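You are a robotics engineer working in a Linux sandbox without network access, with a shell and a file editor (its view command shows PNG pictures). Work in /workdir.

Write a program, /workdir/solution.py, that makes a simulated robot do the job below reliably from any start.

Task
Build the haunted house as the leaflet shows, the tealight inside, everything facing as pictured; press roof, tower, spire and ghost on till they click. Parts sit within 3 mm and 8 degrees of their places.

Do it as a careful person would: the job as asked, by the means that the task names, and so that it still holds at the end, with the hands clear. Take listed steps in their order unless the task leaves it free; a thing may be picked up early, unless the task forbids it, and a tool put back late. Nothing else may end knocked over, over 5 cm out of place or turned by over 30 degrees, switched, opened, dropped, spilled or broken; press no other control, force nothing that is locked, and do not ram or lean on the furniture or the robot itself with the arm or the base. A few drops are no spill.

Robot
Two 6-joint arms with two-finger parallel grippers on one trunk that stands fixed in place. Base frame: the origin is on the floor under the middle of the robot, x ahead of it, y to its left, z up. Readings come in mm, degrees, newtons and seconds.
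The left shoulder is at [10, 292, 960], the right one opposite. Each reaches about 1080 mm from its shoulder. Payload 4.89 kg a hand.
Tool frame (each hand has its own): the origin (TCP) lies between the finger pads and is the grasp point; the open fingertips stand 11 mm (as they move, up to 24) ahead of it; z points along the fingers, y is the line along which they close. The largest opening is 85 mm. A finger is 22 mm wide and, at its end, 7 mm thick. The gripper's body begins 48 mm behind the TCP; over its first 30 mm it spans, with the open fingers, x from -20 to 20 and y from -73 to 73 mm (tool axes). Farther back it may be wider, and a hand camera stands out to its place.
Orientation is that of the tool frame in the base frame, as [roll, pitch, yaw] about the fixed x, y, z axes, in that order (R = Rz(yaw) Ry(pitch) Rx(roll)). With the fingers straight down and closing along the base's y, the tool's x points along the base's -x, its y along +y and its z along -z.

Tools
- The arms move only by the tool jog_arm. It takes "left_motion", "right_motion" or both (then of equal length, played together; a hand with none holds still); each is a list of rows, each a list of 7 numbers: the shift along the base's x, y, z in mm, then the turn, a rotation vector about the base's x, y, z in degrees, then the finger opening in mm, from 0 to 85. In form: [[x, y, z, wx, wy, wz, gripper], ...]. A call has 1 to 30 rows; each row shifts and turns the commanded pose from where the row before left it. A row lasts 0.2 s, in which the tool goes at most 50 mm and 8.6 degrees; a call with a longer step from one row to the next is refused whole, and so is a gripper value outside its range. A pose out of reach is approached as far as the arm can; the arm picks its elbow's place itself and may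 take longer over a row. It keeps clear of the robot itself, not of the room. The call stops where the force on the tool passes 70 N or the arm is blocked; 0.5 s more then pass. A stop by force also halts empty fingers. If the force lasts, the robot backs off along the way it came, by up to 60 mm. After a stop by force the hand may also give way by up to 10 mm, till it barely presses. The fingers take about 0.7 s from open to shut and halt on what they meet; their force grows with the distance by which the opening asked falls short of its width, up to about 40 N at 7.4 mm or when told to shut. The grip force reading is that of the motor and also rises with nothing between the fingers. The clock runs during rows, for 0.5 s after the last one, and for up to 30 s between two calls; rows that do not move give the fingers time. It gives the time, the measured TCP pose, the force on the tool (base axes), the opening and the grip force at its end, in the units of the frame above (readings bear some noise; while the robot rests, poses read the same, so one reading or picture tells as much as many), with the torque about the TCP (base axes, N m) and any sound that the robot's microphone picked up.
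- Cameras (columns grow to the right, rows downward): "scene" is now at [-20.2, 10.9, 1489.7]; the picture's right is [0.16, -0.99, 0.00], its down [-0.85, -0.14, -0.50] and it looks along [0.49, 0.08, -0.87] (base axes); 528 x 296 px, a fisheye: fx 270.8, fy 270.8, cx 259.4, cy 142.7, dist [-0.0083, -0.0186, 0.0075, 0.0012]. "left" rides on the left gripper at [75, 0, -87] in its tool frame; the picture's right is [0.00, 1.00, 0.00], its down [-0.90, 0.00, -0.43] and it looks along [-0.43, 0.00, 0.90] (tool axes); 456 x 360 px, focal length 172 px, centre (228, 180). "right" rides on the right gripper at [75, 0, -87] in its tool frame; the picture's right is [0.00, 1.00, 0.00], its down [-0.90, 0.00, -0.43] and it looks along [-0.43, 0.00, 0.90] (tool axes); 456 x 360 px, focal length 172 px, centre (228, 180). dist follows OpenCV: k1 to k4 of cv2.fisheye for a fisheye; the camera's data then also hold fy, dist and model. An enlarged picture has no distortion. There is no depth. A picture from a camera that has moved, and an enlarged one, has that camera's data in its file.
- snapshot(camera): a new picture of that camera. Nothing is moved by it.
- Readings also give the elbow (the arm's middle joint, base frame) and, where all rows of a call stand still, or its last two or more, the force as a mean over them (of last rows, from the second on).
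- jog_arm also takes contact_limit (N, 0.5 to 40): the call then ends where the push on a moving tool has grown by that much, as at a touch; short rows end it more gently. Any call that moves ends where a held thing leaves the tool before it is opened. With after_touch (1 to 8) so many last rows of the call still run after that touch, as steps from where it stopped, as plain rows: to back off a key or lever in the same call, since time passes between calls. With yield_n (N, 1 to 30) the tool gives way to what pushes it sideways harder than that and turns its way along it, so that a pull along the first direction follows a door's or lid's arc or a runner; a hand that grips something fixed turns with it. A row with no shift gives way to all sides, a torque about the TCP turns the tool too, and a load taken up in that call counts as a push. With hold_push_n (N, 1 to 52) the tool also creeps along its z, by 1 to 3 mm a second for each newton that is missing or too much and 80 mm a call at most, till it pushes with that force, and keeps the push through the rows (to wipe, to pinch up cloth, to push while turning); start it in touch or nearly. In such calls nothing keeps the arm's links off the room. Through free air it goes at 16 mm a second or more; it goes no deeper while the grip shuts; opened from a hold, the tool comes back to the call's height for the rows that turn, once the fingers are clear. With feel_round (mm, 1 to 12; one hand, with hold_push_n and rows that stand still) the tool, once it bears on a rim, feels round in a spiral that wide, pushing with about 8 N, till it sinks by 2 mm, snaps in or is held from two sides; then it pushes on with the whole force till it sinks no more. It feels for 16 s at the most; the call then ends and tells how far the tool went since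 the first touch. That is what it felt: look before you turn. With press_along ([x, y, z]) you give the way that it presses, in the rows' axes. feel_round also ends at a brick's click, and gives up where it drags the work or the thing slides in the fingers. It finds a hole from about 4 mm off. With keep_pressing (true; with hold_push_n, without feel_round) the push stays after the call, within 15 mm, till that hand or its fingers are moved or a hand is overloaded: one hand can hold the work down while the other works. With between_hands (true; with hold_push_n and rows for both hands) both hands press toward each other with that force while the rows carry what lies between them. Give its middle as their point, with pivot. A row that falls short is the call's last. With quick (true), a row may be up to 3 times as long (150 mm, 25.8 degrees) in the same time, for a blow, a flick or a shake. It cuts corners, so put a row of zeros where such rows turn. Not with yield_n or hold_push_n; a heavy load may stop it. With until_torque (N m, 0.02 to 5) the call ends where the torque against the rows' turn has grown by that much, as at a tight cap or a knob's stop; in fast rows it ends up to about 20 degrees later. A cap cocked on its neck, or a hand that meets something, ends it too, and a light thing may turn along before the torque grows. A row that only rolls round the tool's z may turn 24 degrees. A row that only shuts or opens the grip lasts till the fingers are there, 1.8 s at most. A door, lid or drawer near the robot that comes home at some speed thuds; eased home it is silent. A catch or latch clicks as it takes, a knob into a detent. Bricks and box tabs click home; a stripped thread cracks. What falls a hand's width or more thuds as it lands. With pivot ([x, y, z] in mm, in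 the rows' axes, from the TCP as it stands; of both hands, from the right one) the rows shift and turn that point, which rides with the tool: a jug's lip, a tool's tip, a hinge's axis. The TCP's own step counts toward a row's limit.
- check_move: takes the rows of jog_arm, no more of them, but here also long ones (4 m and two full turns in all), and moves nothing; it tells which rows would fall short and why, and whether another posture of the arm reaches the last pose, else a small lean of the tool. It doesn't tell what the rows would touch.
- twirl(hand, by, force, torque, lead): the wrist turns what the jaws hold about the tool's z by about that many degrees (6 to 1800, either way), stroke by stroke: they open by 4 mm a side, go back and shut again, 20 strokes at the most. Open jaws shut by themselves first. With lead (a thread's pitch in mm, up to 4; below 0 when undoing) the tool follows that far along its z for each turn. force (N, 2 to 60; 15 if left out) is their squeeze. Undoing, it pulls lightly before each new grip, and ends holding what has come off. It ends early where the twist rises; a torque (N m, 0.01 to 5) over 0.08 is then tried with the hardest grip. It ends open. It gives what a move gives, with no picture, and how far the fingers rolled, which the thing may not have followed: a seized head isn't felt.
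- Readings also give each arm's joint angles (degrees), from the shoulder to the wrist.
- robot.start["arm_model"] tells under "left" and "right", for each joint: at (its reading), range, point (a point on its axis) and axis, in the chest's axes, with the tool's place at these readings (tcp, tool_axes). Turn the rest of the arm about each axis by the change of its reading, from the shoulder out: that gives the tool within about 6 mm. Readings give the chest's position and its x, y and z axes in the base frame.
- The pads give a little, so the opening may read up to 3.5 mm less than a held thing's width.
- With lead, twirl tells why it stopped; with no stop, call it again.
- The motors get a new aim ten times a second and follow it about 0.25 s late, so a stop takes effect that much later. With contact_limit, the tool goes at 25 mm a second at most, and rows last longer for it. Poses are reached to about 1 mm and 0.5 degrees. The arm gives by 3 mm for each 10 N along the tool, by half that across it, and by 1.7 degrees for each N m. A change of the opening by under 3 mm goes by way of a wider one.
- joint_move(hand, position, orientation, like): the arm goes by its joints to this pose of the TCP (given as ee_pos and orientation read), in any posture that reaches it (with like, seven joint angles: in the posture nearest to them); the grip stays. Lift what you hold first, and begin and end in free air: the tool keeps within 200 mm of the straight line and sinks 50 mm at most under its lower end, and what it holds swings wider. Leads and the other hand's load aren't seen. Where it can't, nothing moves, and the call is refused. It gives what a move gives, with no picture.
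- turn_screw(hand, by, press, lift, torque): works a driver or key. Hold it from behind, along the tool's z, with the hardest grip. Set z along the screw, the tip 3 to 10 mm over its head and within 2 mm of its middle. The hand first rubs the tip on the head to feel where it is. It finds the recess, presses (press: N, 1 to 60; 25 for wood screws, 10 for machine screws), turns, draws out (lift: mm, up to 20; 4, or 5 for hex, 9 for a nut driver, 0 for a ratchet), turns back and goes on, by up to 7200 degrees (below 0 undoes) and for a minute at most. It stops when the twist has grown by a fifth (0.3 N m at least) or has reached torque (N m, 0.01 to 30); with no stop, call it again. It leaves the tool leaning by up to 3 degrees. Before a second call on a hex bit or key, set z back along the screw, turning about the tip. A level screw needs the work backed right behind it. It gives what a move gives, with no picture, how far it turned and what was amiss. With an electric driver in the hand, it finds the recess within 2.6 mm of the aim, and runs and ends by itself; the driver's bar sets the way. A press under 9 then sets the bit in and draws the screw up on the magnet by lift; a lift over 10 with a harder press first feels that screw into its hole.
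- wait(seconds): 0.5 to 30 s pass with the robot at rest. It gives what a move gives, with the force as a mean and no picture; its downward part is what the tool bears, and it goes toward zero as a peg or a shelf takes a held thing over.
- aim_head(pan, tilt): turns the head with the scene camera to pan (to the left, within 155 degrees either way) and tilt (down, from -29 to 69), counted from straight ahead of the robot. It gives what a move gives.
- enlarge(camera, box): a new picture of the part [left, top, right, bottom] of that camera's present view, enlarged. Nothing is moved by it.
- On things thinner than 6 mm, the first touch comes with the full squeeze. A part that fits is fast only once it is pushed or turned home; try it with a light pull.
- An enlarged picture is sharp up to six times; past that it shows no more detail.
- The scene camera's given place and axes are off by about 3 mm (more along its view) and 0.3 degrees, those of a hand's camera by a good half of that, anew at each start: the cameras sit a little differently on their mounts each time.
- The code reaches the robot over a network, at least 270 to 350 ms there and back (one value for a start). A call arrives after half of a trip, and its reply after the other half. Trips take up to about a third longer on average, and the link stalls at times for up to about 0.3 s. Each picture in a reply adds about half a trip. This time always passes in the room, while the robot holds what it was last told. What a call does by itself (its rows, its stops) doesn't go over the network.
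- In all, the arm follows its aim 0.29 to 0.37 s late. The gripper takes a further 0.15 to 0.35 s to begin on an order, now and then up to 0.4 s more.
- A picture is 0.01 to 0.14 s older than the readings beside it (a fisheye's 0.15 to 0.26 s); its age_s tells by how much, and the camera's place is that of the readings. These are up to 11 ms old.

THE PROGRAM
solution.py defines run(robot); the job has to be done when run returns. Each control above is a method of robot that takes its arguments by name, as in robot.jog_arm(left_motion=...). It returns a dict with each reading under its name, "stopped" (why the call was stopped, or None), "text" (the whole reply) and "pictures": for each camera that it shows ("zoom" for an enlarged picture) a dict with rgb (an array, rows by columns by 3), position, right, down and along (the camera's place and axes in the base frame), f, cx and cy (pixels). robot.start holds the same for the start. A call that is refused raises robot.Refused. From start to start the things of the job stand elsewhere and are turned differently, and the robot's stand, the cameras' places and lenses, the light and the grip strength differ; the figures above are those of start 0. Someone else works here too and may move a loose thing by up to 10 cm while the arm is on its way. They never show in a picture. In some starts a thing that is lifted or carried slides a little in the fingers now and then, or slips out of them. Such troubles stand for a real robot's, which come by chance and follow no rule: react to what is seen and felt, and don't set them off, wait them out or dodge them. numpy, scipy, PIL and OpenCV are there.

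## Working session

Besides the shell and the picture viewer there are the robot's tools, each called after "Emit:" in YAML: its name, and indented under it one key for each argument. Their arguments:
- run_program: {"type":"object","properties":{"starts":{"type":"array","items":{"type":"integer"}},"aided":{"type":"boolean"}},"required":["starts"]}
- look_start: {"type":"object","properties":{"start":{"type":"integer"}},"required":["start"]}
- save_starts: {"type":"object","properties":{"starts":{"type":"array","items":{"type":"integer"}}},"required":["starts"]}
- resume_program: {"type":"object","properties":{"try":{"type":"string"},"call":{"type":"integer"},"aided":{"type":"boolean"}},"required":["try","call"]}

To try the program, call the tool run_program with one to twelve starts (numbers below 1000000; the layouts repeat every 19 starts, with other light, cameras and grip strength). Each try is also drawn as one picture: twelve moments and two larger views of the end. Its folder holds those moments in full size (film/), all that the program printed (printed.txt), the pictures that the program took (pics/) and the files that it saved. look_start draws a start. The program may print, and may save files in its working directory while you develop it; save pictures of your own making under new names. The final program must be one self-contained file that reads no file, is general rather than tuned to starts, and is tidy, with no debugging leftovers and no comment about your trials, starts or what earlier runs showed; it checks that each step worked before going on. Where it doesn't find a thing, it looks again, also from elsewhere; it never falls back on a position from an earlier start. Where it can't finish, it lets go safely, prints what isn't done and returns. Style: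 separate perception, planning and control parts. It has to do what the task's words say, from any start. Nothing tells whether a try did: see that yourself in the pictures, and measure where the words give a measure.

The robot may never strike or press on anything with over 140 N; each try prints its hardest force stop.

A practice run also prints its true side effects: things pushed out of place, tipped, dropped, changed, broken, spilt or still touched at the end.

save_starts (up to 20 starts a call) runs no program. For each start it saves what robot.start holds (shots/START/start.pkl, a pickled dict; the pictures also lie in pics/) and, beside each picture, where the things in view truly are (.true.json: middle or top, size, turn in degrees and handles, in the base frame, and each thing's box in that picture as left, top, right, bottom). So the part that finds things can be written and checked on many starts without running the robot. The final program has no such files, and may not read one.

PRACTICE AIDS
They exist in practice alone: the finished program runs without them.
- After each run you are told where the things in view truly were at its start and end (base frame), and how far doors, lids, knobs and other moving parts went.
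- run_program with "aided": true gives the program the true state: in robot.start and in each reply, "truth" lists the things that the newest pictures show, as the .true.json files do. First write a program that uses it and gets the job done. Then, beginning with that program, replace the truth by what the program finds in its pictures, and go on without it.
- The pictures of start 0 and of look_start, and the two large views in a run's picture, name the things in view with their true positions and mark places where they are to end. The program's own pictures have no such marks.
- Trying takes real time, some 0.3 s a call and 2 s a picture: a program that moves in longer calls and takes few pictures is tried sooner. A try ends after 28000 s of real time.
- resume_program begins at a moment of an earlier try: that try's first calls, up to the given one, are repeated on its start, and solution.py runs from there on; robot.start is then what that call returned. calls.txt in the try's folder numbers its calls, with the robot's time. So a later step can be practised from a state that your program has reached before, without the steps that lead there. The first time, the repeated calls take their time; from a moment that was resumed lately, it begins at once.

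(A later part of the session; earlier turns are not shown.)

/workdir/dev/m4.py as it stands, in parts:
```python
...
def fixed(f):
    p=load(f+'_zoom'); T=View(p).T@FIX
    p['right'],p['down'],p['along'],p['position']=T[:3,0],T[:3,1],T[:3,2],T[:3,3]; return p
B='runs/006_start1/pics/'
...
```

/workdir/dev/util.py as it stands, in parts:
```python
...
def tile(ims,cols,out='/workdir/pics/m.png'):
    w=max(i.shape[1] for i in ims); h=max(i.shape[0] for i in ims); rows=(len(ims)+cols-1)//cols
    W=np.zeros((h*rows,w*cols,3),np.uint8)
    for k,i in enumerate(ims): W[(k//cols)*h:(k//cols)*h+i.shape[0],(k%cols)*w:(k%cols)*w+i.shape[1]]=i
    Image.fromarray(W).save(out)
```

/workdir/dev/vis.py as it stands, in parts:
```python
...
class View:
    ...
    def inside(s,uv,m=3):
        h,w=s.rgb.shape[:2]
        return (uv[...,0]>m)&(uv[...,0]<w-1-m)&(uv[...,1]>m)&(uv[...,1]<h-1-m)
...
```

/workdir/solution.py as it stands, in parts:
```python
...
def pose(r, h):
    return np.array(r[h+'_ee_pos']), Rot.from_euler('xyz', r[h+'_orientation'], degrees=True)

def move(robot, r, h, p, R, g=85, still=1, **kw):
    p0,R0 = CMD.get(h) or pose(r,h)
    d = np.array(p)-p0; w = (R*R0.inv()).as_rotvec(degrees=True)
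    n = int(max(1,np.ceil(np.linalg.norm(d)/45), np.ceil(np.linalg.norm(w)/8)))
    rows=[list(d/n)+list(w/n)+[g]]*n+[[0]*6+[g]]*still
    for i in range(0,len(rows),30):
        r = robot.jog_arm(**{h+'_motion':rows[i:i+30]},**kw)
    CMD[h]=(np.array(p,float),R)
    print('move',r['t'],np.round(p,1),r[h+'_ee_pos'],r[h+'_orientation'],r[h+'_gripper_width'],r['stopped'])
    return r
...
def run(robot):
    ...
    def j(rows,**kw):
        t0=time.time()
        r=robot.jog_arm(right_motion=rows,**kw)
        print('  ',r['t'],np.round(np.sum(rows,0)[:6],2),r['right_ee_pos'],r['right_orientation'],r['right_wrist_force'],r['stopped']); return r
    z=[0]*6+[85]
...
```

```bash
cd /workdir; mkdir -p src; cat > src/a_geometry.py <<'EOF'
"""Builds the haunted house of the leaflet with the right arm.

Lengths are in mm, angles in degrees, poses are 4 x 4 matrices. The file has four parts:
geometry (what the kit and the hand look like), perception, planning and control.
"""
import itertools

import cv2
import numpy as np
from numpy.linalg import inv, norm
from scipy.spatial import ConvexHull
from scipy.spatial.transform import Rotation

# ======================================================================================
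# Geometry
# ======================================================================================


def frame(x=0.0, y=0.0, z=0.0, yaw=0.0):
    c, s = np.cos(np.radians(yaw)), np.sin(np.radians(yaw))
    return np.array([[c, -s, 0, x], [s, c, 0, y], [0, 0, 1, z], [0, 0, 0, 1.0]])


def twist(vector):
    """The pose of a shift and a rotation vector."""
    pose = np.eye(4)
    pose[:3, :3] = Rotation.from_rotvec(vector[3:], degrees=True).as_matrix()
    pose[:3, 3] = vector[:3]
    return pose


def untwist(pose):
    return np.r_[pose[:3, 3], Rotation.from_matrix(pose[:3, :3]).as_rotvec(degrees=True)]


def turn(x=0.0, y=0.0, z=0.0):
    return twist([0, 0, 0, x, y, z])


def apply(pose, points):
    return np.asarray(points, float) @ pose[:3, :3].T + pose[:3, 3]


def unit(v):
    return v / np.maximum(norm(v, axis=-1, keepdims=True), 1e-9)


def wrap(angle, period=360.0):
    return (angle + period / 2) % period - period / 2


def yaw_of(pose):
    return np.degrees(np.arctan2(pose[1, 0], pose[0, 0]))


def tilt_of(pose):
    return np.degrees(np.arccos(np.clip(pose[2, 2], -1, 1)))


def rectangle(half_x, half_y, z, x=0.0, y=0.0):
    return np.array([(x + a * half_x, y + b * half_y, z) for a, b in ((-1, -1), (1, -1), (1, 1), (-1, 1))])


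def ring(radius, z, count=16, x=0.0, y=0.0):
    a = np.linspace(0, 2 * np.pi, count, endpoint=False)
    return np.c_[x + radius * np.cos(a), y + radius * np.sin(a), np.full(count, z)]


def corners(xs, ys, zs):
    return np.array(list(itertools.product(xs, ys, zs)), float)


class Shape:
    """A body made of coloured convex solids, with points along the edges that pictures show."""

    def __init__(self, step=1.5):
        self.step = step
        self.solids = []
        self.points = np.zeros((0, 3))
        self.tangents = np.zeros((0, 3))
        self.limbs = []

    def solid(self, points, colour=None):
        hull = ConvexHull(points)
        self.solids.append((hull.points[hull.vertices], np.unique(hull.equations.round(5), axis=0), colour))
        return self

    def curve(self, points, tangents):
        self.points = np.r_[self.points, points]
        self.tangents = np.r_[self.tangents, unit(tangents)]

    def line(self, a, b):
        a, b = np.array(a, float), np.array(b, float)
        length = norm(b - a)
        end = min(0.35, 1.2 / length)
        t = np.linspace(end, 1 - end, max(2, round(length / self.step)))[:, None]
        self.curve(a + t * (b - a), np.tile(b - a, (len(t), 1)))

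    def loop(self, points):
        for a, b in zip(points, np.roll(points, -1, 0)):
            self.line(a, b)

    def smooth_loop(self, points):
        self.curve(points, np.roll(points, -1, 0) - np.roll(points, 1, 0))

    def circle(self, radius, z, x=0.0, y=0.0):
        self.smooth_loop(ring(radius, z, max(12, round(2 * np.pi * radius / self.step)), x, y))

    def block(self, foot, top, colour):
        self.solid(np.r_[foot, top], colour)
        self.loop(foot)
        self.loop(top)
        for a, b in zip(foot, top):
            self.line(a, b)

    def lathe(self, profile, colour):
        """A convex body of revolution about z; its outline depends on where it is seen from."""
        self.solid(np.concatenate([ring(r, z) for r, z in profile]), colour)
        for (r0, z0), (r1, z1) in zip(profile, profile[1:]):
            length = np.hypot(r1 - r0, z1 - z0)
            count = max(1, round(length / self.step))
            for t in (np.arange(count) + 0.5) / count:
                self.limbs.append((r0 + t * (r1 - r0), z0 + t * (z1 - z0), (z1 - z0) / length, (r0 - r1) / length))

    def vertices(self):
        return np.concatenate([solid[0] for solid in self.solids])

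    def outline(self, eye):
        """Edge points and their directions for an eye given in the shape's frame."""
        points, tangents = [self.points], [self.tangents]
        if self.limbs:
            r, z, out, up = np.array(self.limbs).T
            cosine = (out * r - up * (eye[2] - z)) / np.maximum(out * np.hypot(eye[0], eye[1]), 1e-6)
            r, z, out, up, cosine = (v[np.abs(cosine) < 0.99] for v in (r, z, out, up, cosine))
            for side in (1, -1):
                a = np.arctan2(eye[1], eye[0]) + side * np.arccos(cosine)
                p = np.c_[r * np.cos(a), r * np.sin(a), z]
                points.append(p)
                tangents.append(unit(np.cross(np.c_[out * np.cos(a), out * np.sin(a), up], p - eye)))
        return np.concatenate(points), np.concatenate(tangents)

    def hides(self, eye, points, margin):
        """Which points lie behind the shape, grown by margin, as seen from the eye."""
        hidden = np.zeros(len(points), bool)
        for _, planes, _ in self.solids:
            rate = (points - eye) @ planes[:, :3].T
            rate[np.abs(rate) < 1e-9] = 1e-9
            t = (margin - planes[:, :3] @ eye - planes[:, 3]) / rate
            hidden |= np.where(rate < 0, t, 0).max(1) < np.minimum(np.where(rate > 0, t, 1).min(1), 1)
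        return hidden

    def distance(self, points):
        """A lower bound of each point's distance from the shape, negative inside."""
        return np.min([(points @ planes[:, :3].T + planes[:, 3]).max(1) for _, planes, _ in self.solids], axis=0)


def oval(radius, half_height, z, first=15, last=170):
    return [(radius * np.sin(a), z - half_height * np.cos(a)) for a in np.radians(np.linspace(first, last, 12))]


HOUSE = frame(-24, 10)          # the house's middle on the base; its front is towards -y
GHOST_PEG = frame(52, -30)
PLATE_TOP, POST_TOP, WALL_LINE = 10.0, 80.0, 33.0


def base_shape():
    shape = Shape(2.0)
    shape.solid(np.r_[rectangle(78, 62, 0), rectangle(78, 62, PLATE_TOP)], "grey")
    shape.loop(rectangle(77.7, 61.7, PLATE_TOP - 0.7))
    section = np.array([(25.25, 25.25), (30.2, 25.25), (30.2, 28.5), (35.8, 28.5), (35.8, 25.25), (40.75, 25.25),
                        (40.75, 40.75), (25.25, 40.75), (25.25, 35.8), (28.5, 35.8), (28.5, 30.2), (25.25, 30.2)])
    for signs in itertools.product((-1, 1), repeat=2):
        post = section * signs + HOUSE[:2, 3]
        shape.solid(corners(post[[0, 6], 0], post[[0, 6], 1], (PLATE_TOP, POST_TOP)), "black")
        shape.loop(np.c_[post, np.full(len(post), POST_TOP)])
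        for i in (0, 5, 6, 7):
            shape.line([*post[i], PLATE_TOP], [*post[i], POST_TOP])
        for i in (5, 6):
            shape.line([*post[i], PLATE_TOP], [*post[i + 1], PLATE_TOP])
    for y in (-26.0 - 9.5 * k for k in (1, 2, 3)):
        step = rectangle(10.85, 3.35, PLATE_TOP + 0.1, HOUSE[0, 3], y)
        shape.solid(np.r_[step, step - [0, 0, 1]], "white")
        shape.loop(step)
    shape.solid(np.r_[rectangle(4, 4, PLATE_TOP, *GHOST_PEG[:2, 3]), rectangle(4, 4, 17, *GHOST_PEG[:2, 3])], "grey")
    return shape


def tealight_shape():
    shape = Shape()
    shape.lathe([(18.9, 0), (18.9, 17.8)], "white")
    shape.circle(18.8, 17.8)
    shape.circle(18.8, 0.2)
    shape.step = 0.8
    shape.lathe(oval(3.95, 7.9, 26.1), "orange")
    return shape


def wall_shape(colour):
    shape = Shape()
    shape.block(rectangle(28, 2.5, 0), rectangle(28, 2.5, 70), colour)
    return shape


def roof_shape():
    shape = Shape(2.0)
    shape.solid(np.r_[rectangle(44, 44, 0), rectangle(44, 44, 6)], "black")
    shape.solid(np.r_[rectangle(46, 46, 6), rectangle(46, 46, 8.7), rectangle(22, 22, 35)], "black")
    shape.loop(rectangle(45.9, 45.9, 8.7))
    shape.block(rectangle(21.9, 21.9, 35), rectangle(21.9, 21.9, 49), "black")
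    shape.solid(np.r_[rectangle(6, 6, 49), rectangle(6, 6, 56)], "black")
    return shape


def tower_shape():
    shape = Shape()
    shape.block(rectangle(16.95, 16.95, 0), rectangle(16.95, 16.95, 38), "purple")
    shape.lathe([(5, 38), (5, 44)], "purple")
    return shape


def spire_shape():
    shape = Shape()
    shape.lathe([(23.95, 0), (23.95, 10), (13, 24)], "black")
    shape.lathe([(13, 24), (6.3, 40.7)], "black")
    shape.lathe([(6.3, 40.7), (2.5, 55.2)], "black")
    shape.circle(23.95, 0)
    shape.circle(23.95, 10)
    shape.step = 0.7
    shape.lathe(oval(3.1, 3.1, 61, first=30), "orange")
    return shape


def ghost_shape():
    shape = Shape(0.8)
    shape.lathe([(11.2, 22)] + oval(10.5, 10.2, 31, first=90, last=175), "white")
    shape.solid(np.r_[ring(12, 0), ring(11.2, 22)], "white")
    a = np.linspace(0, 2 * np.pi, 112, endpoint=False)
    r = 13.3 + 1.1 * np.sin(7 * a)
    shape.smooth_loop(np.c_[r * np.cos(a), r * np.sin(a), np.zeros_like(a)])
    return shape


SHAPES = {"base": base_shape(), "tealight": tealight_shape(), "window wall": wall_shape("purple"),
          "door wall": wall_shape("orange"), "roof": roof_shape(), "tower": tower_shape(),
          "spire": spire_shape(), "ghost": ghost_shape()}


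class Thing:
    def __init__(self, kind, pose, shape=None):
        self.kind, self.pose, self.shape = kind, pose, shape or SHAPES[kind]

    @property
    def middle(self):
        points = self.shape.vertices()
        return apply(self.pose, (points.min(0) + points.max(0)) / 2)

    @property
    def top(self):
        return apply(self.pose, self.shape.vertices())[:, 2].max()


DOWN = turn(y=180)              # the tool with its fingers down and its camera towards the robot
CAMERA_MOUNT = np.array([[0, -0.90278, -0.43011, 75], [1, 0, 0, 0], [0, -0.43011, 0.90278, -87], [0, 0, 0, 1]])


def fingertip(opening):
    """How far the fingertips stand ahead of the TCP; they move on an arc."""
    return np.sqrt(57.15 ** 2 - (opening / 2 - 6.5) ** 2) - 32.7


def finger_shape(opening):
    """Both fingers with their links, in the tool frame."""
    shape, tip, half = Shape(), fingertip(opening), opening / 2
    for side in (1, -1):
        flip = [1, side, 1]
        shape.solid(corners((-11, 11), (half, half + 7), (tip, tip - 37)) * flip)
        shape.solid(corners((-8, 8), (half, half + 14), (tip - 6, tip - 37)) * flip)
        shape.solid(np.r_[corners((-19, 19), (half + 1, half + 14), (tip - 37,)),
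                          corners((-14, 14), (half + 32,), (tip - 39, tip - 50)),
                          corners((-20, 20), (5, 45 + half / 2), (-70,))] * flip)
    return shape.solid(corners((-20, 20), (-38, 38), (-48, -78)))
EOF
cat > src/b_fit.py <<'EOF'


# ======================================================================================
# Perception
# ======================================================================================


class View:
    """A picture with its camera, and what may stand in the way in it."""

    def __init__(self, picture, correction=np.eye(4), occluders=()):
        self.rgb = np.ascontiguousarray(picture["rgb"][..., :3])
        self.image = cv2.GaussianBlur(self.rgb.astype(np.float32), (0, 0), 0.9)
        self.focal = picture["f"]
        self.centre = np.array([picture["cx"], picture["cy"]]) - 0.5
        self.given = np.eye(4)
        axes = np.array([picture["right"], picture["down"], picture["along"]], float).T
        self.given[:3, :3] = Rotation.from_matrix(axes).as_matrix()
        self.given[:3, 3] = picture["position"]
        self.pose = self.given @ correction
        self.occluders = list(occluders)

    @property
    def eye(self):
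        return self.pose[:3, 3]

    def local(self, points):
        return (points - self.eye) @ self.pose[:3, :3]

    def pixels(self, points):
        local = self.local(points)
        return self.centre + self.focal * local[..., :2] / np.maximum(local[..., 2:], 1e-3)

    def shows(self, pixels, border=3):
        size = np.array(self.rgb.shape[1::-1])
        return np.all((pixels > border) & (pixels < size - 1 - border), axis=-1)

    def scale(self, point):
        """Pixels to a millimetre at that point."""
        return self.focal / max(self.local(point)[2], 30.0)

    def at_height(self, pixels, z):
        rays = np.c_[(np.atleast_2d(pixels) - self.centre) / self.focal, np.ones(len(np.atleast_2d(pixels)))]
        rays = rays @ self.pose[:3, :3].T
        return self.eye + rays * ((z - self.eye[2]) / np.minimum(rays[:, 2:], -1e-3))

    def unhidden(self, points):
        free = np.ones(len(points), bool)
        for other in self.occluders:
            back = inv(other.pose)
            margin = 0.8 if other.kind == "fingers" else -0.3
            free &= ~other.shape.hides(apply(back, self.eye), apply(back, points), margin)
        return free

    def edge_points(self, shape, pose):
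        """The shape's visible edge points, and the edges' normals in the picture."""
        eye = apply(inv(pose), self.eye)
        points, tangents = shape.outline(eye)
        keep = ~shape.hides(eye, points, -0.15)
        points, tangents = apply(pose, points[keep]), tangents[keep] @ pose[:3, :3].T
        keep = self.shows(self.pixels(points)) & self.unhidden(points)
        points, tangents = points[keep], tangents[keep]
        along = unit(self.pixels(points + 0.01 * tangents) - self.pixels(points))
        return points, np.c_[-along[:, 1], along[:, 0]]

    def nearest_edges(self, pixels, normals, reach):
        """For each pixel, how far along its normal the picture has an edge, and how clear it is."""
        steps = np.arange(-int(1.5 * reach) - 3, int(1.5 * reach) + 4)
        along = np.c_[normals[:, 1], -normals[:, 0]]
        strip = 0
        for side in (-2, 0, 2):
            at = (pixels[:, None] + steps[:, None] * normals[:, None] + side * along[:, None]).astype(np.float32)
            strip = strip + cv2.remap(self.image, at[..., 0], at[..., 1], cv2.INTER_LINEAR,
                                      borderMode=cv2.BORDER_REPLICATE) / 3
        slope = norm(strip[:, 2:] - strip[:, :-2], axis=2)
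        contrast = (slope / (strip[:, 1:-1].mean(2) + 25))[:, 1:-1]
        peaks = (slope[:, 1:-1] >= slope[:, 2:]) & (slope[:, 1:-1] > slope[:, :-2])
        clarity = peaks * contrast ** 2 / (contrast ** 2 + 0.12 ** 2)
        steps = steps[2:-2]
        rows, best = np.arange(len(pixels)), np.argmax(clarity * np.exp(-0.5 * (steps / reach) ** 2), axis=1)
        a, b, c = (slope[rows, best + k] for k in range(3))
        fraction = np.clip(0.5 * (a - c) / np.minimum(a - 2 * b + c, -1e-6), -0.5, 0.5)
        return steps[best] + fraction, clarity[rows, best]

    def edge_scores(self, points, normals, blur):
        """How clear an edge across the normals the picture has at points (poses x points x 3)."""
        image = cv2.GaussianBlur(self.image, (0, 0), blur)
        gain = (blur + 0.5) / (image.mean(2, keepdims=True) + 25)
        gx, gy = (cv2.Sobel(image, cv2.CV_32F, *axis, ksize=1) * gain for axis in ((1, 0), (0, 1)))
        tensor = np.dstack([(gx * gx).sum(2), (gx * gy).sum(2), (gy * gy).sum(2)]).astype(np.float32)
        at = self.pixels(points).astype(np.float32)
        xx, xy, yy = np.moveaxis(cv2.remap(tensor, at[..., 0], at[..., 1], cv2.INTER_LINEAR), 2, 0)
        across = xx * normals[:, 0] ** 2 + 2 * xy * normals[:, 0] * normals[:, 1] + yy * normals[:, 1] ** 2
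        contrast = np.sqrt(np.maximum(2 * across - xx - yy, 0))
        return (contrast / (contrast + 0.25)).mean(1)


def sweep(view, shape, pose, pivot, ranges, step):
    """The pose that best meets the picture's edges on a grid of twists about the pivot frame."""
    points, normals = view.edge_points(shape, pose)
    if len(points) < 10:
        return pose
    thin = slice(None, None, max(1, len(points) // 120))
    points, normals = apply(inv(pivot), points[thin]), normals[thin]
    turn_step = np.degrees(step / np.percentile(norm(points, axis=1), 80))
    counts = np.ceil(np.array(ranges) / np.repeat([step, turn_step], 3)).astype(int)
    grid = np.array(list(itertools.product(*(np.linspace(-r, r, 2 * n + 1) for r, n in zip(ranges, counts)))))
    turns = Rotation.from_rotvec(grid[:, 3:], degrees=True).as_matrix()
    moved = apply(pivot, points @ turns.transpose(0, 2, 1) + grid[:, None, :3])
    scores = view.edge_scores(moved, normals, max(1.0, 0.5 * step * view.scale(pivot[:3, 3])))
    nearness = 1 - 0.03 * ((grid / np.maximum(ranges, 1e-6)) ** 2).sum(1)
    return pivot @ twist(grid[np.argmax(scores * nearness)]) @ inv(pivot) @ pose


def edge_equations(view, shape, pose, pivot, reach):
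    """Edge misfits in pixels, their weights, and their derivatives by the part's and the camera's twist."""
    points, normals = view.edge_points(shape, pose)
    if len(points) == 0:
        return np.zeros(0), np.zeros(0), np.zeros((0, 12))
    misfit, weight = view.nearest_edges(view.pixels(points), normals, reach)
    local = view.local(points)
    push = view.focal / local[:, 2:] * np.c_[normals, -(normals * local[:, :2]).sum(1) / local[:, 2]]
    pivot_push = push @ view.pose[:3, :3].T @ pivot[:3, :3]
    return misfit, weight, np.c_[pivot_push, np.radians(np.cross(apply(inv(pivot), points), pivot_push)),
                                 -push, -np.radians(np.cross(local, push))]


def fit(views, shape, pose, spread, pivot=None, camera_spread=(0,) * 6, reaches=(1.6, 1.0, 0.7, 0.5, 0.4)):
    """Fits a pose to the views' edges, and with camera_spread also corrects the views' camera.

    spread tells how far the pose may be off, as a twist about the pivot frame (its own by default).
    Returns the pose and the share of its visible edges that the pictures bear out.
    """
    pivot = pose if pivot is None else pivot
    stiffness = 1 / np.maximum(np.r_[spread, camera_spread], 1e-4) ** 2
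    total, share = np.zeros(12), 0.0
    for reach in reaches:
        pixels = max(2.0, reach * np.mean([view.scale(pose[:3, 3]) for view in views]))
        misfit, clarity, slopes = map(np.concatenate, zip(*(edge_equations(view, shape, pose, pivot, pixels)
                                                            for view in views)))
        if len(misfit) < 10:
            return pose, 0.0
        change = np.zeros(12)
        for width in pixels * np.array([1, 0.7, 0.5, 0.5]):
            weight = 0.1 * clarity / (1 + ((misfit - slopes @ change) / width) ** 2) ** 2
            change = np.linalg.solve((slopes.T * weight) @ slopes + np.diag(stiffness),
                                     (slopes.T * weight) @ misfit - stiffness * total)
        total += change
        move = pivot @ twist(change[:6]) @ inv(pivot)
        pose, pivot = move @ pose, move @ pivot
        for view in views if any(camera_spread) else ():
            view.pose = view.pose @ twist(change[6:])
        share = np.mean((np.abs(misfit - slopes @ change) < 0.7 * pixels) & (clarity > 0.25))
    return pose, share
EOF
cat > dev/mech.py <<'EOF'


def say(*a):
    print(*[np.round(x, 2).tolist() if isinstance(x, (np.ndarray, float)) else x for x in a])


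def tool_pose(x, y, z, heading):
    return frame(x, y, z, heading) @ DOWN


class Arm:
    def __init__(self, robot, side):
        self.robot, self.side, self.reading = robot, side, robot.start
        self.aim = self.pose
        self.opening = 85.0
        self.heading = yaw_of(self.aim @ DOWN)

    def read(self, name):
        return np.array(self.reading[self.side + "_" + name], float)

    @property
    def pose(self):
        pose = frame(*self.read("ee_pos"))
        pose[:3, :3] = Rotation.from_euler("xyz", self.read("orientation"), degrees=True).as_matrix()
        return pose

    def j1(self, xy):
        d = np.array(xy[:2]) - [60, -420]
        return np.degrees(np.arctan2(d[1], d[0]) - np.arcsin(134 / norm(d)))

    def jog(self, rows, **options):
        self.reading = self.robot.jog_arm(**{self.side + "_motion": [[float(v) for v in r] for r in rows]}, **options)
        extra = [l for l in self.reading["text"].split("\n") if not l.startswith(("left_", "right_", "t:", "chest", "head", "right joints", "left joints"))]
        if extra or options or self.reading["stopped"]:
            say("   jog", self.reading["t"], options, self.read("ee_pos"), self.read("wrist_force"), self.read("ft_torque"), self.read("gripper_width"), self.reading["stopped"], extra)
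        return self.reading["stopped"] or any("out of reach" in k for k in self.reading)

    def go(self, target, opening=None, speed=40.0, rest=1, **options):
        if opening is not None:
            self.opening = opening
        mid = self.j1(target[:3, 3]) if self.side == "right" else 0
        heading = mid + wrap(yaw_of(target @ DOWN) - mid)
        lean0 = inv(frame(yaw=self.heading)) @ self.aim @ DOWN
        lean1 = inv(frame(yaw=heading)) @ target @ DOWN
        l0, l1 = untwist(lean0)[3:], untwist(lean1)[3:]
        shift = target[:3, 3] - self.aim[:3, 3]
        size = max(norm(shift) / speed, (abs(heading - self.heading) + norm(l1 - l0)) / 7.5)
        n = max(1, int(np.ceil(size * 1.3)) + (size > 0.5))
        w = np.minimum(1, np.minimum(np.arange(n) + .5, n - np.arange(n) - .5) / max(1, n * 0.22)); s = np.r_[0, np.cumsum(w)] / w.sum()
        Rs = [(frame(yaw=self.heading + t * (heading - self.heading)) @ turn(*(l0 + t * (l1 - l0)))) for t in s]
        rows = [[*(shift * (s[i + 1] - s[i])), *untwist(Rs[i + 1] @ inv(Rs[i]))[3:], self.opening] for i in range(n)]
        rows += [[0] * 6 + [self.opening]] * rest
        self.aim, self.heading = target.copy(), heading
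        for i in range(0, len(rows), 30):
            if self.jog(rows[i:i + 30], **options):
                self.resync()
                return False
        return True

    def resync(self):
        self.aim = self.pose
        self.heading += wrap(yaw_of(self.aim @ DOWN) - self.heading)

    def grip(self, opening):
        self.opening = opening
        self.jog([[0] * 6 + [opening]])

    def settle(self, target, tol=0.35, tries=6, lever=30):
        for i in range(tries):
            tip = np.array([0, 0, lever])
            e = apply(target, tip) - apply(self.pose, tip)
            w = untwist(target @ inv(self.pose))[3:]
            say("   settle", e, w)
            if norm(e[:2]) < tol and norm(w) < 0.5 and abs(e[2]) < 1.2:
                return True
            g = 0.6 if i else 0.4
            nxt = turn(*(w * g)) @ self.aim
            nxt[:3, 3] = self.aim[:3, 3] + g * (target[:3, 3] - self.pose[:3, 3])
            self.go(nxt)
        return False


class Job:
    def __init__(self, robot):
        self.robot = robot
        self.arm = Arm(robot, "right")
        self.fix = np.eye(4)
        self.n = 0
        self.placed = []

    def look(self, points, others=(), pad=1.25):
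        cam = self.arm.pose @ CAMERA_MOUNT
        c = apply(inv(cam), points)
        uv = np.array([228, 180]) + 172 * c[:, :2] / c[:, 2:]
        mid = (uv.min(0) + uv.max(0)) / 2
        k = np.clip(((uv.max(0) - uv.min(0)) * pad / [456, 360]).max(), 1 / 6, 1)
        half = k * np.array([228, 180])
        mid = np.clip(mid, half, [456, 360] - half)
        r = self.robot.enlarge(camera="right", box=[int(round(v)) for v in np.r_[mid - half, mid + half]])
        self.truth = r.get("truth", [])
        v = View(r["pictures"]["zoom"], self.fix, list(others) + [Thing("fingers", self.arm.pose, finger_shape(float(self.arm.read("gripper_width"))))])
        v.tool = self.arm.pose
        say("   mount", untwist(inv(cam) @ v.given))
        return v

    def draw(self, v, shape, pose, name):
        im = (255 * (v.rgb / 255.) ** 0.7).astype(np.uint8)
        for u in v.pixels(v.edge_points(shape, pose)[0]):
            cv2.circle(im, tuple(int(round(x)) for x in u * 8), 6, (255, 0, 0), -1, cv2.LINE_AA, 3)
        self.n += 1
        cv2.imwrite(f"ov{self.n:02d}_{name.replace(' ', '_')}.png", im[..., ::-1])

    def tell(self, kind):
        for t in self.arm.reading.get("truth", []):
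            if kind in t["name"]:
                say("   TRUTH", t["name"], t["centre"], t["yaw"], t["tilt"], t["foot_top_z"])

    def coarse(self, kind, k=0):
        ts = [t for t in self.arm.reading["truth"] if kind in t["name"] and not any(norm(np.array(t["centre"]) - p.middle) < 8 for p in self.placed)]
        t = sorted(ts, key=lambda t: t["centre"][0])[-1]
        return Thing(kind, frame(*t["centre"][:2], t["foot_top_z"][0], t["yaw"]))

    def travel(self, target, z, opening=None):
        a = self.arm
        if a.aim[2, 3] < z - 1:
            a.go(frame(z=z - a.aim[2, 3]) @ a.aim, rest=0)
        a.go(frame(z=max(z - target[2, 3], 0)) @ target, opening, rest=int(z <= target[2, 3]))
        if z > target[2, 3]:
            a.go(target, speed=25)

    def calibrate(self):
        base = self.coarse("base")
        views = []
        for h, lean in ((0, 0), (-80, 0), (80, 0), (0, 20)):
            p = base.pose[:3, 3] + [0, 0, 165]
            self.travel(frame(*p, h) @ turn(y=-lean) @ frame(-lean * 2) @ DOWN, 900)
            views.append(self.look(apply(base.pose, base.shape.vertices()), pad=1.1))
        pose = base.pose
        pose, q = fit(views, base.shape, pose, (3, 3, 3, .01, .01, 3), camera_spread=(3, 3, 3, .3, .3, .3), reaches=(3, 3, 2, 2, 1.5, 1, 1, .7, .5))
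        self.fix = inv(views[0].given) @ views[0].pose
        say("calib", untwist(pose), q, untwist(self.fix))
        for v in views[::3]:
            self.draw(v, base.shape, pose, "calib")
        base.pose = pose
        self.base = base

    def refit(self, thing, v, wide=3):
        pose = sweep(v, thing.shape, thing.pose, thing.pose, (wide, wide, 0, 0, 0, wide), 0.8)
        pose, q = fit([v], thing.shape, pose, (3, 3, .01, .01, .01, 3))
        say("refit", thing.kind, pose[:3, 3], yaw_of(pose), "q", q, "change", untwist(inv(thing.pose) @ pose))
        self.draw(v, thing.shape, pose, thing.kind)
        thing.pose = pose

    def inhand(self, thing, rel, tip):
        tool = self.arm.pose
        v = self.look(apply(tool @ rel, thing.shape.vertices()))
        pivot = tool @ frame(z=tip - 8)
        pose = sweep(v, thing.shape, tool @ rel, pivot, (3, 0, 3, 0, 3, 0), 0.8)
        pose, q = fit([v], thing.shape, pose, (2, .5, 2, .5, 2, 1.), pivot)
        say("inhand", thing.kind, "q", q, "change", untwist(inv(pivot) @ pose @ inv(tool @ rel) @ pivot))
        self.draw(v, thing.shape, pose, "hand_" + thing.kind)
        pose, q = fit([v], thing.shape, pose, (2, .5, .01, .01, .01, 1.), pivot) if 0 else (pose, q)
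        return inv(tool) @ pose

    def step(self, kind, goal, width, tipz, wide, turns, entry, force):
        a = self.arm
        say("=====", kind, a.reading["t"])
        thing = self.coarse(kind)
        top = max([self.base.top] + [p.top for p in self.placed])
        tip = fingertip(width)
        sym = {"tealight": 0, "spire": 0, "roof": 90, "tower": 90, "window wall": 180}.get(kind, 360)
        if sym == 0:
            thing.pose = frame(*thing.pose[:3, 3], 0); sym = 90
        cost = lambda T: abs(wrap(yaw_of(T @ DOWN) - a.j1(T[:3, 3])))
        options = [(tool_pose(0, 0, tipz + tip, h), goal @ frame(yaw=s)) for h in turns for s in range(0, 360, sym)]
        grasp, goal = min(options, key=lambda o: max(cost(thing.pose @ o[0]), cost(self.base.pose @ o[1] @ o[0])) + .1 * cost(thing.pose @ o[0]))
        hover = thing.pose @ grasp; hover[2, 3] = max(thing.top + 50, 845)
        self.travel(hover, top + 60, 85)
        self.refit(thing, self.look(apply(thing.pose, thing.shape.vertices())))
        a.go(frame(z=12) @ thing.pose @ grasp, wide, speed=20)
        a.go(thing.pose @ grasp, contact_limit=8)
        a.settle(thing.pose @ grasp, 0.7, 3, 10)
        a.grip(0)
        a.jog([[0] * 7] * 2)
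        say("gripped", a.read("gripper_width"), a.read("finger_force"), a.read("wrist_force"), a.read("ee_pos"))
        rel = inv(a.pose) @ thing.pose; rel[1, 3] = 0
        a.go(frame(z=25) @ a.aim, speed=8)
        rel = self.inhand(thing, rel, tip)
        self.tell(kind)
        lift = max(entry + 15, top + 20 - (self.base.pose @ goal)[2, 3])
        target = self.base.pose @ goal @ inv(rel)
        self.travel(frame(z=lift) @ target, top + 25 + tipz + tip)
        rel = self.inhand(thing, rel, tip)
        thing.pose = a.pose @ rel
        self.refit(self.base, self.look(apply(self.base.pose, self.base.shape.vertices()), self.placed + [thing], 1.05))
        target = self.base.pose @ goal @ inv(rel)
        a.go(frame(z=entry + 3) @ target, speed=10)
        a.settle(frame(z=entry + 3) @ target, lever=tipz + tip)
        self.tell(kind)
        def state():
            return untwist(inv(self.base.pose @ goal) @ a.pose @ rel)
        a.go(frame(z=-entry - 6) @ a.aim, speed=3, contact_limit=5)
        say("down", state())
        if state()[2] > entry - 1.5:
            a.jog([[0] * 7] * 5, hold_push_n=force or 10, feel_round=3); a.resync()
            say("felt", state())
        if state()[2] > 1 and not force:
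            a.go(frame(z=-state()[2] - 2) @ a.aim, speed=3, contact_limit=10)
            say("down2", state())
        if force:
            a.jog([[0] * 7] * 10, hold_push_n=force); a.resync()
            say("pressed", state())
        self.tell(kind); self.tell("base")
        a.grip(wide)
        a.go(frame(z=70) @ a.aim, speed=20)
        a.grip(85)
        thing.pose = self.base.pose @ goal
        v = self.look(apply(thing.pose, thing.shape.vertices()), self.placed + [self.base])
        pose, q = fit([v], thing.shape, thing.pose, (2, 2, 2, 1, 1, 2))
        say("result", q, untwist(inv(thing.pose) @ pose)); self.draw(v, thing.shape, pose, "res_" + kind)
        self.tell(kind)
        self.placed.append(thing)


def run(robot):
    left = Arm(robot, "left")
    left.go(tool_pose(450, 400, 1080, 0))
    job = Job(robot)
    job.calibrate()
    job.step("tealight", HOUSE @ frame(z=10), 38, 6, 52, [0], 3, 0)
    for yaw in (90, 180, 270):
        job.step("window wall", HOUSE @ frame(yaw=yaw) @ frame(0, -33, 10), 5, 50, 22, [0, 180], 70, 0)
    job.step("door wall", HOUSE @ frame(0, -33, 10), 5, 50, 22, [0, 180], 70, 0)
    job.step("roof", HOUSE @ frame(z=74), 44, 36.5, 62, [0, 90, 180, 270], 6, 25)
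    job.step("tower", HOUSE @ frame(z=123), 34, 12, 52, [0, 90, 180, 270], 8, 25)
    job.step("spire", HOUSE @ frame(z=161), 48, 1.5, 64, [0, 90, 180, 270], 7, 25)
    job.step("ghost", GHOST_PEG @ frame(z=10), 24, 10, 42, [180], 7, 25)
EOF
cat src/a_geometry.py src/b_fit.py dev/mech.py > solution.py; python3 -c "import solution"
```

```text
(no output)
```

Emit:
run_program:
  starts: [1]
  aided: true

```text
start 1: the program ran to its end; ended at 457 s after 249 calls; force stops 0; side effects: none; picture: runs/008_start1/film.png
truly, at the start (base frame, mm): house base middle [688.0, -236.0, 780.0], turned -102.0 degrees; door wall middle [688.0, -88.0, 778.0], turned -90.0 degrees; window wall middle [733.0, -88.0, 778.0], turned -90.0 degrees; window wall middle [778.0, -88.0, 778.0], turned -90.0 degrees; window wall middle [823.0, -88.0, 778.0], turned -90.0 degrees; battery tealight middle [589.0, -366.0, 757.0], turned 7.0 degrees; house roof middle [599.0, -486.0, 768.0], turned 34.0 degrees; house tower middle [807.0, -374.0, 762.0], turned 96.0 degrees; tower spire middle [542.0, -288.0, 770.0], turned -62.0 degrees; yard ghost middle [815.0, -163.0, 761.0], turned -174.0 degrees; grinning pumpkin middle [636.0, 72.0, 755.0], turned -76.0 degrees; top hat middle [631.0, 157.0, 753.0], turned -90.0 degrees; toy candle middle [738.0, 102.0, 770.0], turned -90.0 degrees; raven middle [610.0, 234.0, 757.0], turned -102.0 degrees; picket fence middle [781.0, 64.0, 766.0], turned -90.0 degrees; picket fence middle [781.0, 140.0, 766.0], turned -90.0 degrees
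truly, at the end (base frame, mm): house base middle [690.0, -231.0, 780.0], turned -102.0 degrees; door wall middle [673.0, -203.0, 795.0], turned -102.0 degrees; window wall middle [733.0, -88.0, 778.0], turned -90.0 degrees; window wall middle [712.0, -177.0, 795.0], turned 168.0 degrees; window wall middle [706.0, -211.0, 757.0], turned 120.0 degrees; battery tealight middle [680.0, -392.0, 757.0], turned 10.0 degrees; house roof middle [599.0, -486.0, 768.0], turned 34.0 degrees; house tower middle [700.0, -213.0, 782.0], turned 77.0 degrees; tower spire middle [857.0, -184.0, 753.0], turned -65.0 degrees; yard ghost middle [649.0, -275.0, 771.0], turned -100.0 degrees; grinning pumpkin middle [636.0, 72.0, 755.0], turned -76.0 degrees; picket fence middle [781.0, 64.0, 766.0], turned -90.0 degrees; grave cross middle [836.0, 64.0, 779.0], turned -90.0 degrees; toy candle middle [738.0, 102.0, 770.0], turned -90.0 degrees; raven middle [610.0, 234.0, 757.0], turned -102.0 degrees; leaflet middle [1054.0, -341.0, 873.0], turned -91.0 degrees
so far: 93 N', 'stops so far: 6']
   jog 440.3 {} [648.2, -275.3, 796.3] [0.1, 1.0, -0.1] [-0.01, -0.03, 0.03] 25.1 None ['hardest press of base, trunk or arm so far: 93 N', 'stops so far: 6']
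   settle [1.11, -1.14, -2.2] [-0.03, -0.31, -0.06]
   jog 441.6 {} [649.3, -276.9, 794.7] [0.1, 0.4, -0.2] [0.01, 0.01, -0.02] 25.1 None ['hardest press of base, trunk or arm so far: 93 N', 'stops so far: 6']
   settle [0.01, 0.46, -0.6] [-0.03, -0.31, -0.06]
   jog 443.0 {} [649.1, -277.0, 794.7] [0.0, -1.0, -0.1] [-0.01, 0.04, 0.0] 25.1 None ['hardest press of base, trunk or arm so far: 93 N', 'stops so far: 6']
   settle [-0.19, 0.41, -0.61] [-0.29, 0.36, -0.05]
   jog 444.4 {} [649.4, -276.2, 794.8] [-0.3, -0.5, -1.2] [0.01, 0.02, 0.01] 25.1 None ['hardest press of base, trunk or arm so far: 93 N', 'stops so far: 6']
   settle [-0.09, -0.24, -0.7] [-0.03, -0.31, -0.06]
   TRUTH yard ghost [649.0, -276.0, 781.0] -100.0 1 [760.0, 802.0]
   jog 446.7 {'contact_limit': 5} [649.0, -275.8, 784.3] [0.7, 1.9, 0.1] [-0.08, -0.11, 0.01] 25.1 stopped in row 8 (right hand): the force on the tool changed by as much as was asked; the commanded pose now lies on the row's line, as far along as the tool got ['heard: snap', 'hardest press of base, trunk or arm so far: 93 N', 'stops so far: 6', "stopped in row 8 (right hand): the force on the tool changed by as much as was asked; the commanded pose now lies on the row's line, as far along as the tool got"]
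down [-0.5, -0.31, 0.2, -0.11, -0.13, 0.06]
   jog 449.7 {'hold_push_n': 25} [649.3, -275.8, 784.2] [-7.0, 0.4, 24.3] [-0.05, 0.08, 0.05] 25.1 None ['hardest press of base, trunk or arm so far: 93 N', 'stops so far: 6']
pressed [-0.56, 0.04, 0.1, -0.01, -0.14, 0.06]
   TRUTH yard ghost [649.0, -275.0, 771.0] -100.0 0 [750.0, 791.0]
   TRUTH house base [690.0, -231.0, 780.0] -102.0 0 [740.0, 820.0]
   jog 451.7 {} [649.3, -276.0, 783.3] [0.4, -1.0, -0.3] [-0.02, -0.01, -0.01] 41.7 None ['hardest press of base, trunk or arm so far: 93 N', 'stops so far: 6']
   jog 454.1 {} [649.5, -277.3, 844.8] [-0.3, 0.5, -0.1] [-0.01, 0.0, 0.0] 41.7 None ['hardest press of base, trunk or arm so far: 93 N', 'stops so far: 6']
   jog 456.5 {} [649.4, -277.3, 844.7] [-0.4, -0.4, -0.1] [0.0, 0.02, 0.0] 85.7 None ['hardest press of base, trunk or arm so far: 93 N', 'stops so far: 6']
   mount [-0.06, -0.35, -0.16, -0.1, -0.02, -0.05]
result 0.76 [-0.24, 0.27, 1.28, 0.25, 0.01, 0.76]
   TRUTH yard ghost [649.0, -275.0, 771.0] -100.0 0 [750.0, 791.0]
```

```bash
cd /workdir; grep -v "jog.*{} .*None \['hardest" runs/008_start1/printed.txt | grep -v settle | sed "s/the force on the tool changed by as much.*got \[/CONTACT [/; s/\"stopped in row.*//; s/'hardest.*//" | cut -c1-260 | head -120; ls runs/008_start1
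```

```text
   mount [-0.65, -0.06, 0.0, -0.07, 0.08, -0.02]
   mount [-0.06, 0.26, 0.16, 0.03, 0.04, -0.02]
   mount [-0.02, -0.27, -0.24, -0.05, 0.01, -0.03]
   mount [-0.43, -0.1, -0.27, -0.06, 0.08, 0.1]
calib [688.05, -236.63, 740.02, 0.0, 0.0, -102.37] 0.95 [-0.8, 1.45, 1.29, -0.11, -0.2, -0.1]
===== tealight 25.8
   mount [-0.69, -0.23, 0.0, -0.03, 0.05, 0.04]
refit tealight [589.49, -365.82, 740.0] 0.0 q 0.84 change [0.49, 0.18, 0.0, 0.0, -0.0, 0.0]
   jog 35.3 {'contact_limit': 8} [592.1, -367.4, 768.4] [0.4, 1.0, -0.1] [0.0, -0.04, 0.03] 52.0 None []
gripped 0.1 33.7 [0.7, 0.8, -0.2] [589.2, -365.0, 768.4]
   mount [-0.39, -0.0, -0.0, -0.05, 0.04, 0.05]
inhand tealight q 0.05 change [-3.1, -0.01, -3.0, -0.0, 2.99, 0.0]
   TRUTH battery tealight [680.0, -392.0, 757.0] 10.0 0 [740.0, 774.0]
   mount [-0.84, 0.05, -0.18, 0.0, 0.08, 0.01]
inhand tealight q 0.33 change [-2.59, -0.61, 4.07, 0.11, -2.56, 0.25]
   mount [-0.84, 0.1, -0.27, 0.0, 0.08, 0.01]
refit base [688.03, -236.75, 740.02] -102.42 q 0.94 change [0.13, 0.0, 0.0, -0.0, 0.0, -0.05]
   TRUTH battery tealight [680.0, -392.0, 757.0] 10.0 0 [740.0, 774.0]
   jog 66.5 {'contact_limit': 5} [698.6, -214.0, 777.1] [0.4, -0.2, -0.1] [0.01, -0.01, 0.0] 0.1 None []
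down [1.38, -0.14, -2.22, -0.2, 0.03, -0.33]
   TRUTH battery tealight [680.0, -392.0, 757.0] 10.0 0 [740.0, 774.0]
   TRUTH house base [688.0, -236.0, 780.0] -102.0 0 [740.0, 820.0]
   mount [-0.5, 0.23, 0.05, 0.02, 0.08, 0.01]
result 0.24 [0.08, 0.42, -0.1, 0.01, -0.13, -0.0]
   TRUTH battery tealight [680.0, -392.0, 757.0] 10.0 0 [740.0, 774.0]
===== window wall 72.4
   mount [-0.03, -0.32, -0.49, -0.04, -0.04, -0.02]
refit window wall [823.63, -88.49, 743.0] -89.73 q 0.78 change [0.49, 0.63, 0.0, 0.0, 0.0, 0.27]
   jog 85.1 {'contact_limit': 8} [824.3, -87.7, 818.1] [0.3, 0.0, 0.3] [0.0, 0.01, -0.01] 22.3 None []
gripped 4.8 42.5 [-0.9, 0.0, 0.0] [823.9, -88.8, 817.5]
   mount [0.33, -0.57, -0.31, -0.14, -0.05, -0.03]
inhand window wall q 0.78 change [0.71, 0.15, -2.14, 0.07, -0.86, 0.37]
   TRUTH window wall [733.0, -88.0, 778.0] -90.0 0 [743.0, 813.0]
   TRUTH window wall [778.0, -88.0, 778.0] -90.0 0 [743.0, 813.0]
   TRUTH window wall [823.0, -89.0, 803.0] -90.0 0 [768.0, 838.0]
   jog 99.4 {} [697.1, -249.0, 920.2] [0.1, 0.2, -0.3] [0.01, -0.01, -0.01] 0.0 stopped in row 19 (right hand): the held thing left the tool; the commanded pose is now the measured one ['heard: thud', 'stopped in row 19 (right hand): the held thing left the to
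   mount [-0.8, 0.24, -0.02, -0.01, 0.1, 0.04]
inhand window wall q 0.42 change [3.12, 0.06, 3.13, 0.17, 2.33, 0.02]
   mount [-0.8, 0.28, -0.11, -0.01, 0.1, 0.04]
refit base [687.54, -236.56, 740.03] -102.42 q 0.95 change [-0.09, -0.52, 0.0, -0.0, 0.0, 0.0]
   TRUTH window wall [733.0, -88.0, 778.0] -90.0 0 [743.0, 813.0]
   TRUTH window wall [778.0, -88.0, 778.0] -90.0 0 [743.0, 813.0]
   TRUTH window wall [703.0, -217.0, 757.0] 119.0 90 [755.0, 760.0]
   jog 114.8 {'contact_limit': 5} [698.2, -248.0, 824.4] [-0.3, -1.0, 0.0] [0.02, -0.02, -0.03] 0.0 None []
   jog 116.8 {'contact_limit': 5} [699.0, -248.4, 820.9] [-0.1, -0.3, 0.6] [-0.03, 0.01, -0.02] 0.0 None []
down [-0.8, 0.04, -4.68, -0.05, 0.04, 0.2]
   TRUTH window wall [733.0, -88.0, 778.0] -90.0 0 [743.0, 813.0]
   TRUTH window wall [778.0, -88.0, 778.0] -90.0 0 [743.0, 813.0]
   TRUTH window wall [703.0, -217.0, 757.0] 119.0 90 [755.0, 760.0]
   TRUTH house base [688.0, -236.0, 780.0] -102.0 0 [740.0, 820.0]
   mount [-0.53, 0.09, 0.12, -0.01, 0.08, 0.03]
result 0.45 [0.14, 0.05, -0.05, 0.07, 0.06, 0.37]
   TRUTH window wall [733.0, -88.0, 778.0] -90.0 0 [743.0, 813.0]
   TRUTH window wall [778.0, -88.0, 778.0] -90.0 0 [743.0, 813.0]
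   TRUTH window wall [703.0, -217.0, 757.0] 119.0 90 [755.0, 760.0]
===== window wall 123.1
   mount [-0.19, -0.68, -0.43, -0.15, -0.04, -0.05]
refit window wall [778.59, -88.6, 743.0] -89.84 q 0.73 change [0.6, 0.59, 0.0, -0.0, 0.0, 0.16]
   jog 134.2 {'contact_limit': 8} [778.9, -88.8, 816.5] [1.1, 0.2, 0.3] [-0.02, 0.01, 0.01] 21.9 None []
gripped 4.9 42.4 [0.3, -0.3, 1.1] [778.8, -88.6, 816.6]
   mount [0.15, -0.81, -0.16, -0.11, -0.06, -0.05]
inhand window wall q 0.92 change [0.3, -0.11, -0.07, -0.1, -0.24, -0.16]
   TRUTH window wall [733.0, -88.0, 778.0] -90.0 0 [743.0, 813.0]
   TRUTH window wall [778.0, -88.0, 802.0] -90.0 0 [767.0, 837.0]
   TRUTH window wall [703.0, -217.0, 757.0] 119.0 90 [755.0, 760.0]
   mount [-0.17, -0.55, -0.56, -0.13, -0.05, -0.0]
inhand window wall q 0.74 change [-0.71, 0.04, 0.39, 0.13, -0.29, 0.01]
   mount [-0.17, -0.55, -0.56, -0.13, -0.04, 0.0]
refit base [687.6, -236.64, 740.03] -102.44 q 0.93 change [0.06, 0.08, 0.0, -0.0, 0.0, -0.02]
   TRUTH window wall [733.0, -88.0, 778.0] -90.0 0 [743.0, 813.0]
   TRUTH window wall [735.0, -222.0, 858.0] -103.0 1 [823.0, 893.0]
   TRUTH window wall [703.0, -217.0, 757.0] 119.0 90 [755.0, 760.0]
   jog 158.2 {'contact_limit': 5} [735.6, -222.2, 831.6] [-0.3, 0.2, 2.2] [-0.01, -0.03, 0.02] 4.9 stopped in row 29 (right hand): CONTACT [
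down [-0.74, 0.1, 7.66, -0.26, 0.03, -0.25]
   jog 160.0 {'contact_limit': 10} [735.6, -222.2, 831.6] [-0.3, -0.5, 0.9] [0.01, -0.01, 0.0] 4.9 stopped in row 5 (right hand): CONTACT [
down2 [-0.74, 0.1, 7.66, -0.26, 0.03, -0.25]
   TRUTH window wall [733.0, -88.0, 778.0] -90.0 0 [743.0, 813.0]
   TRUTH window wall [735.0, -222.0, 793.0] -103.0 1 [758.0, 828.0]
   TRUTH window wall [704.0, -217.0, 763.0] 117.0 80 [750.0, 775.0]
   TRUTH house base [688.0, -236.0, 780.0] -103.0 0 [740.0, 820.0]
   mount [-0.35, -0.47, -0.39, -0.1, 0.0, 0.01]
result 0.89 [0.08, 0.09, 0.16, -0.06, 0.04, -0.16]
   TRUTH window wall [733.0, -88.0, 778.0] -90.0 0 [743.0, 813.0]
   TRUTH window wall [735.0, -223.0, 795.0] -103.0 0 [760.0, 830.0]
   TRUTH window wall [703.0, -216.0, 757.0] 118.0 90 [755.0, 760.0]
===== window wall 166.1
   mount [0.06, -0.75, -0.54, -0.13, 0.0, 0.0]
refit window wall [734.69, -222.73, 760.0] -103.26 q 0.55 change [-0.19, -0.36, -0.0, -0.0, 0.0, -0.26]
   jog 173.6 {'contact_limit': 8} [735.3, -222.6, 833.6] [-1.1, -0.6, 0.4] [-0.01, 0.0, 0.04] 21.9 None []
gripped 4.7 42.0 [-0.5, 0.0, 0.3] [735.3, -222.7, 833.6]
   mount [0.08, -0.49, -0.31, -0.1, -0.01, 0.04]
inhand window wall q 0.58 change [-1.59, -0.0, -1.43, 0.07, -2.97, -0.03]
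   TRUTH window wall [733.0, -88.0, 778.0] -90.0 0 [743.0, 813.0]
   TRUTH window wall [734.0, -222.0, 819.0] -103.0 0 [784.0, 854.0]
   TRUTH window wall [702.0, -217.0, 757.0] 118.0 90 [755.0, 760.0]
   mount [-0.44, 0.01, 0.12, 0.02, 0.12, 0.02]
inhand window wall q 0.95 change [1.39, -0.17, 1.81, -0.04, 2.74, -0.29]
   mount [-0.41, 0.1, 0.16, 0.02, 0.12, 0.02]
refit base [687.84, -237.68, 740.03] -103.0 q 0.83 change [0.97, 0.46, -0.0, 0.0, 0.0, -0.57]
   TRUTH window wall [733.0, -88.0, 778.0] -90.0 0 [743.0, 813.0]
   TRUTH window wall [710.0, -184.0, 857.0] 167.0 0 [822.0, 892.0]
   TRUTH window wall [703.0, -218.0, 757.0] 118.0 90 [755.0, 760.0]
   jog 204.8 {'contact_limit': 5} [711.2, -183.9, 831.0] [0.2, 0.7, 0.9] [0.0, -0.02, 0.01] 4.7 stopped in row 29 (right hand): CONTACT [
down [-0.86, -0.74, 6.92, -0.08, 0.13, -0.13]
   jog 206.6 {'contact_limit': 10} [711.7, -183.9, 831.0] [-0.3, 0.0, 1.1] [0.0, -0.02, -0.01] 4.7 stopped in row 5 (right hand): CONTACT [
down2 [-1.34, -0.85, 6.92, -0.08, 0.13, -0.13]
   TRUTH window wall [733.0, -88.0, 778.0] -90.0 0 [743.0, 813.0]
   TRUTH window wall [711.0, -184.0, 792.0] 167.0 0 [757.0, 827.0]
   TRUTH window wall [704.0, -216.0, 764.0] 119.0 80 [750.0, 778.0]
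   TRUTH house base [688.0, -237.0, 780.0] -103.0 0 [740.0, 820.0]
   mount [-0.44, -0.03, -0.25, -0.05, 0.06, 0.07]
result 0.94 [-0.08, -0.36, 0.35, 0.17, -0.01, -0.22]
   TRUTH window wall [733.0, -88.0, 778.0] -90.0 0 [743.0, 813.0]
   TRUTH window wall [711.0, -184.0, 795.0] 167.0 0 [760.0, 830.0]
   TRUTH window wall [704.0, -218.0, 757.0] 118.0 90 [755.0, 760.0]
===== door wall 212.7
   mount [-0.14, -0.71, -0.38, -0.12, 0.02, -0.0]
refit door wall [688.4, -88.4, 743.0] -89.88 q 0.84 change [0.4, 0.4, -0.0, 0.0, -0.0, 0.12]
   jog 223.7 {'contact_limit': 8} [687.1, -87.5, 816.5] [-0.1, 0.6, -0.6] [0.0, -0.03, -0.03] 22.2 None []
gripped 4.7 42.0 [0.0, 0.2, 0.0] [688.5, -88.7, 817.6]
calls.txt
film
film.png
ov01_calib.png
ov02_calib.png
ov03_tealight.png
ov04_hand_tealight.png
ov05_hand_tealight.png
ov06_base.png
ov07_res_tealight.png
ov08_window_wall.png
ov09_hand_window_wall.png
ov10_hand_window_wall.png
ov11_base.png
ov12_res_window_wall.png
ov13_window_wall.png
ov14_hand_window_wall.png
ov15_hand_window_wall.png
ov16_base.png
ov17_res_window_wall.png
ov18_window_wall.png
ov19_hand_window_wall.png
ov20_hand_window_wall.png
ov21_base.png
ov22_res_window_wall.png
ov23_door_wall.png
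ov24_hand_door_wall.png
ov25_hand_door_wall.png
ov26_base.png
ov27_res_door_wall.png
ov28_roof.png
ov29_hand_roof.png
ov30_hand_roof.png
ov31_base.png
ov32_res_roof.png
ov33_tower.png
ov34_hand_tower.png
ov35_hand_tower.png
ov36_base.png
ov37_res_tower.png
ov38_spire.png
ov39_hand_spire.png
ov40_hand_spire.png
ov41_base.png
ov42_res_spire.png
ov43_ghost.png
ov44_hand_ghost.png
ov45_hand_ghost.png
ov46_base.png
ov47_res_ghost.png
pics
printed.txt
solution.py
```

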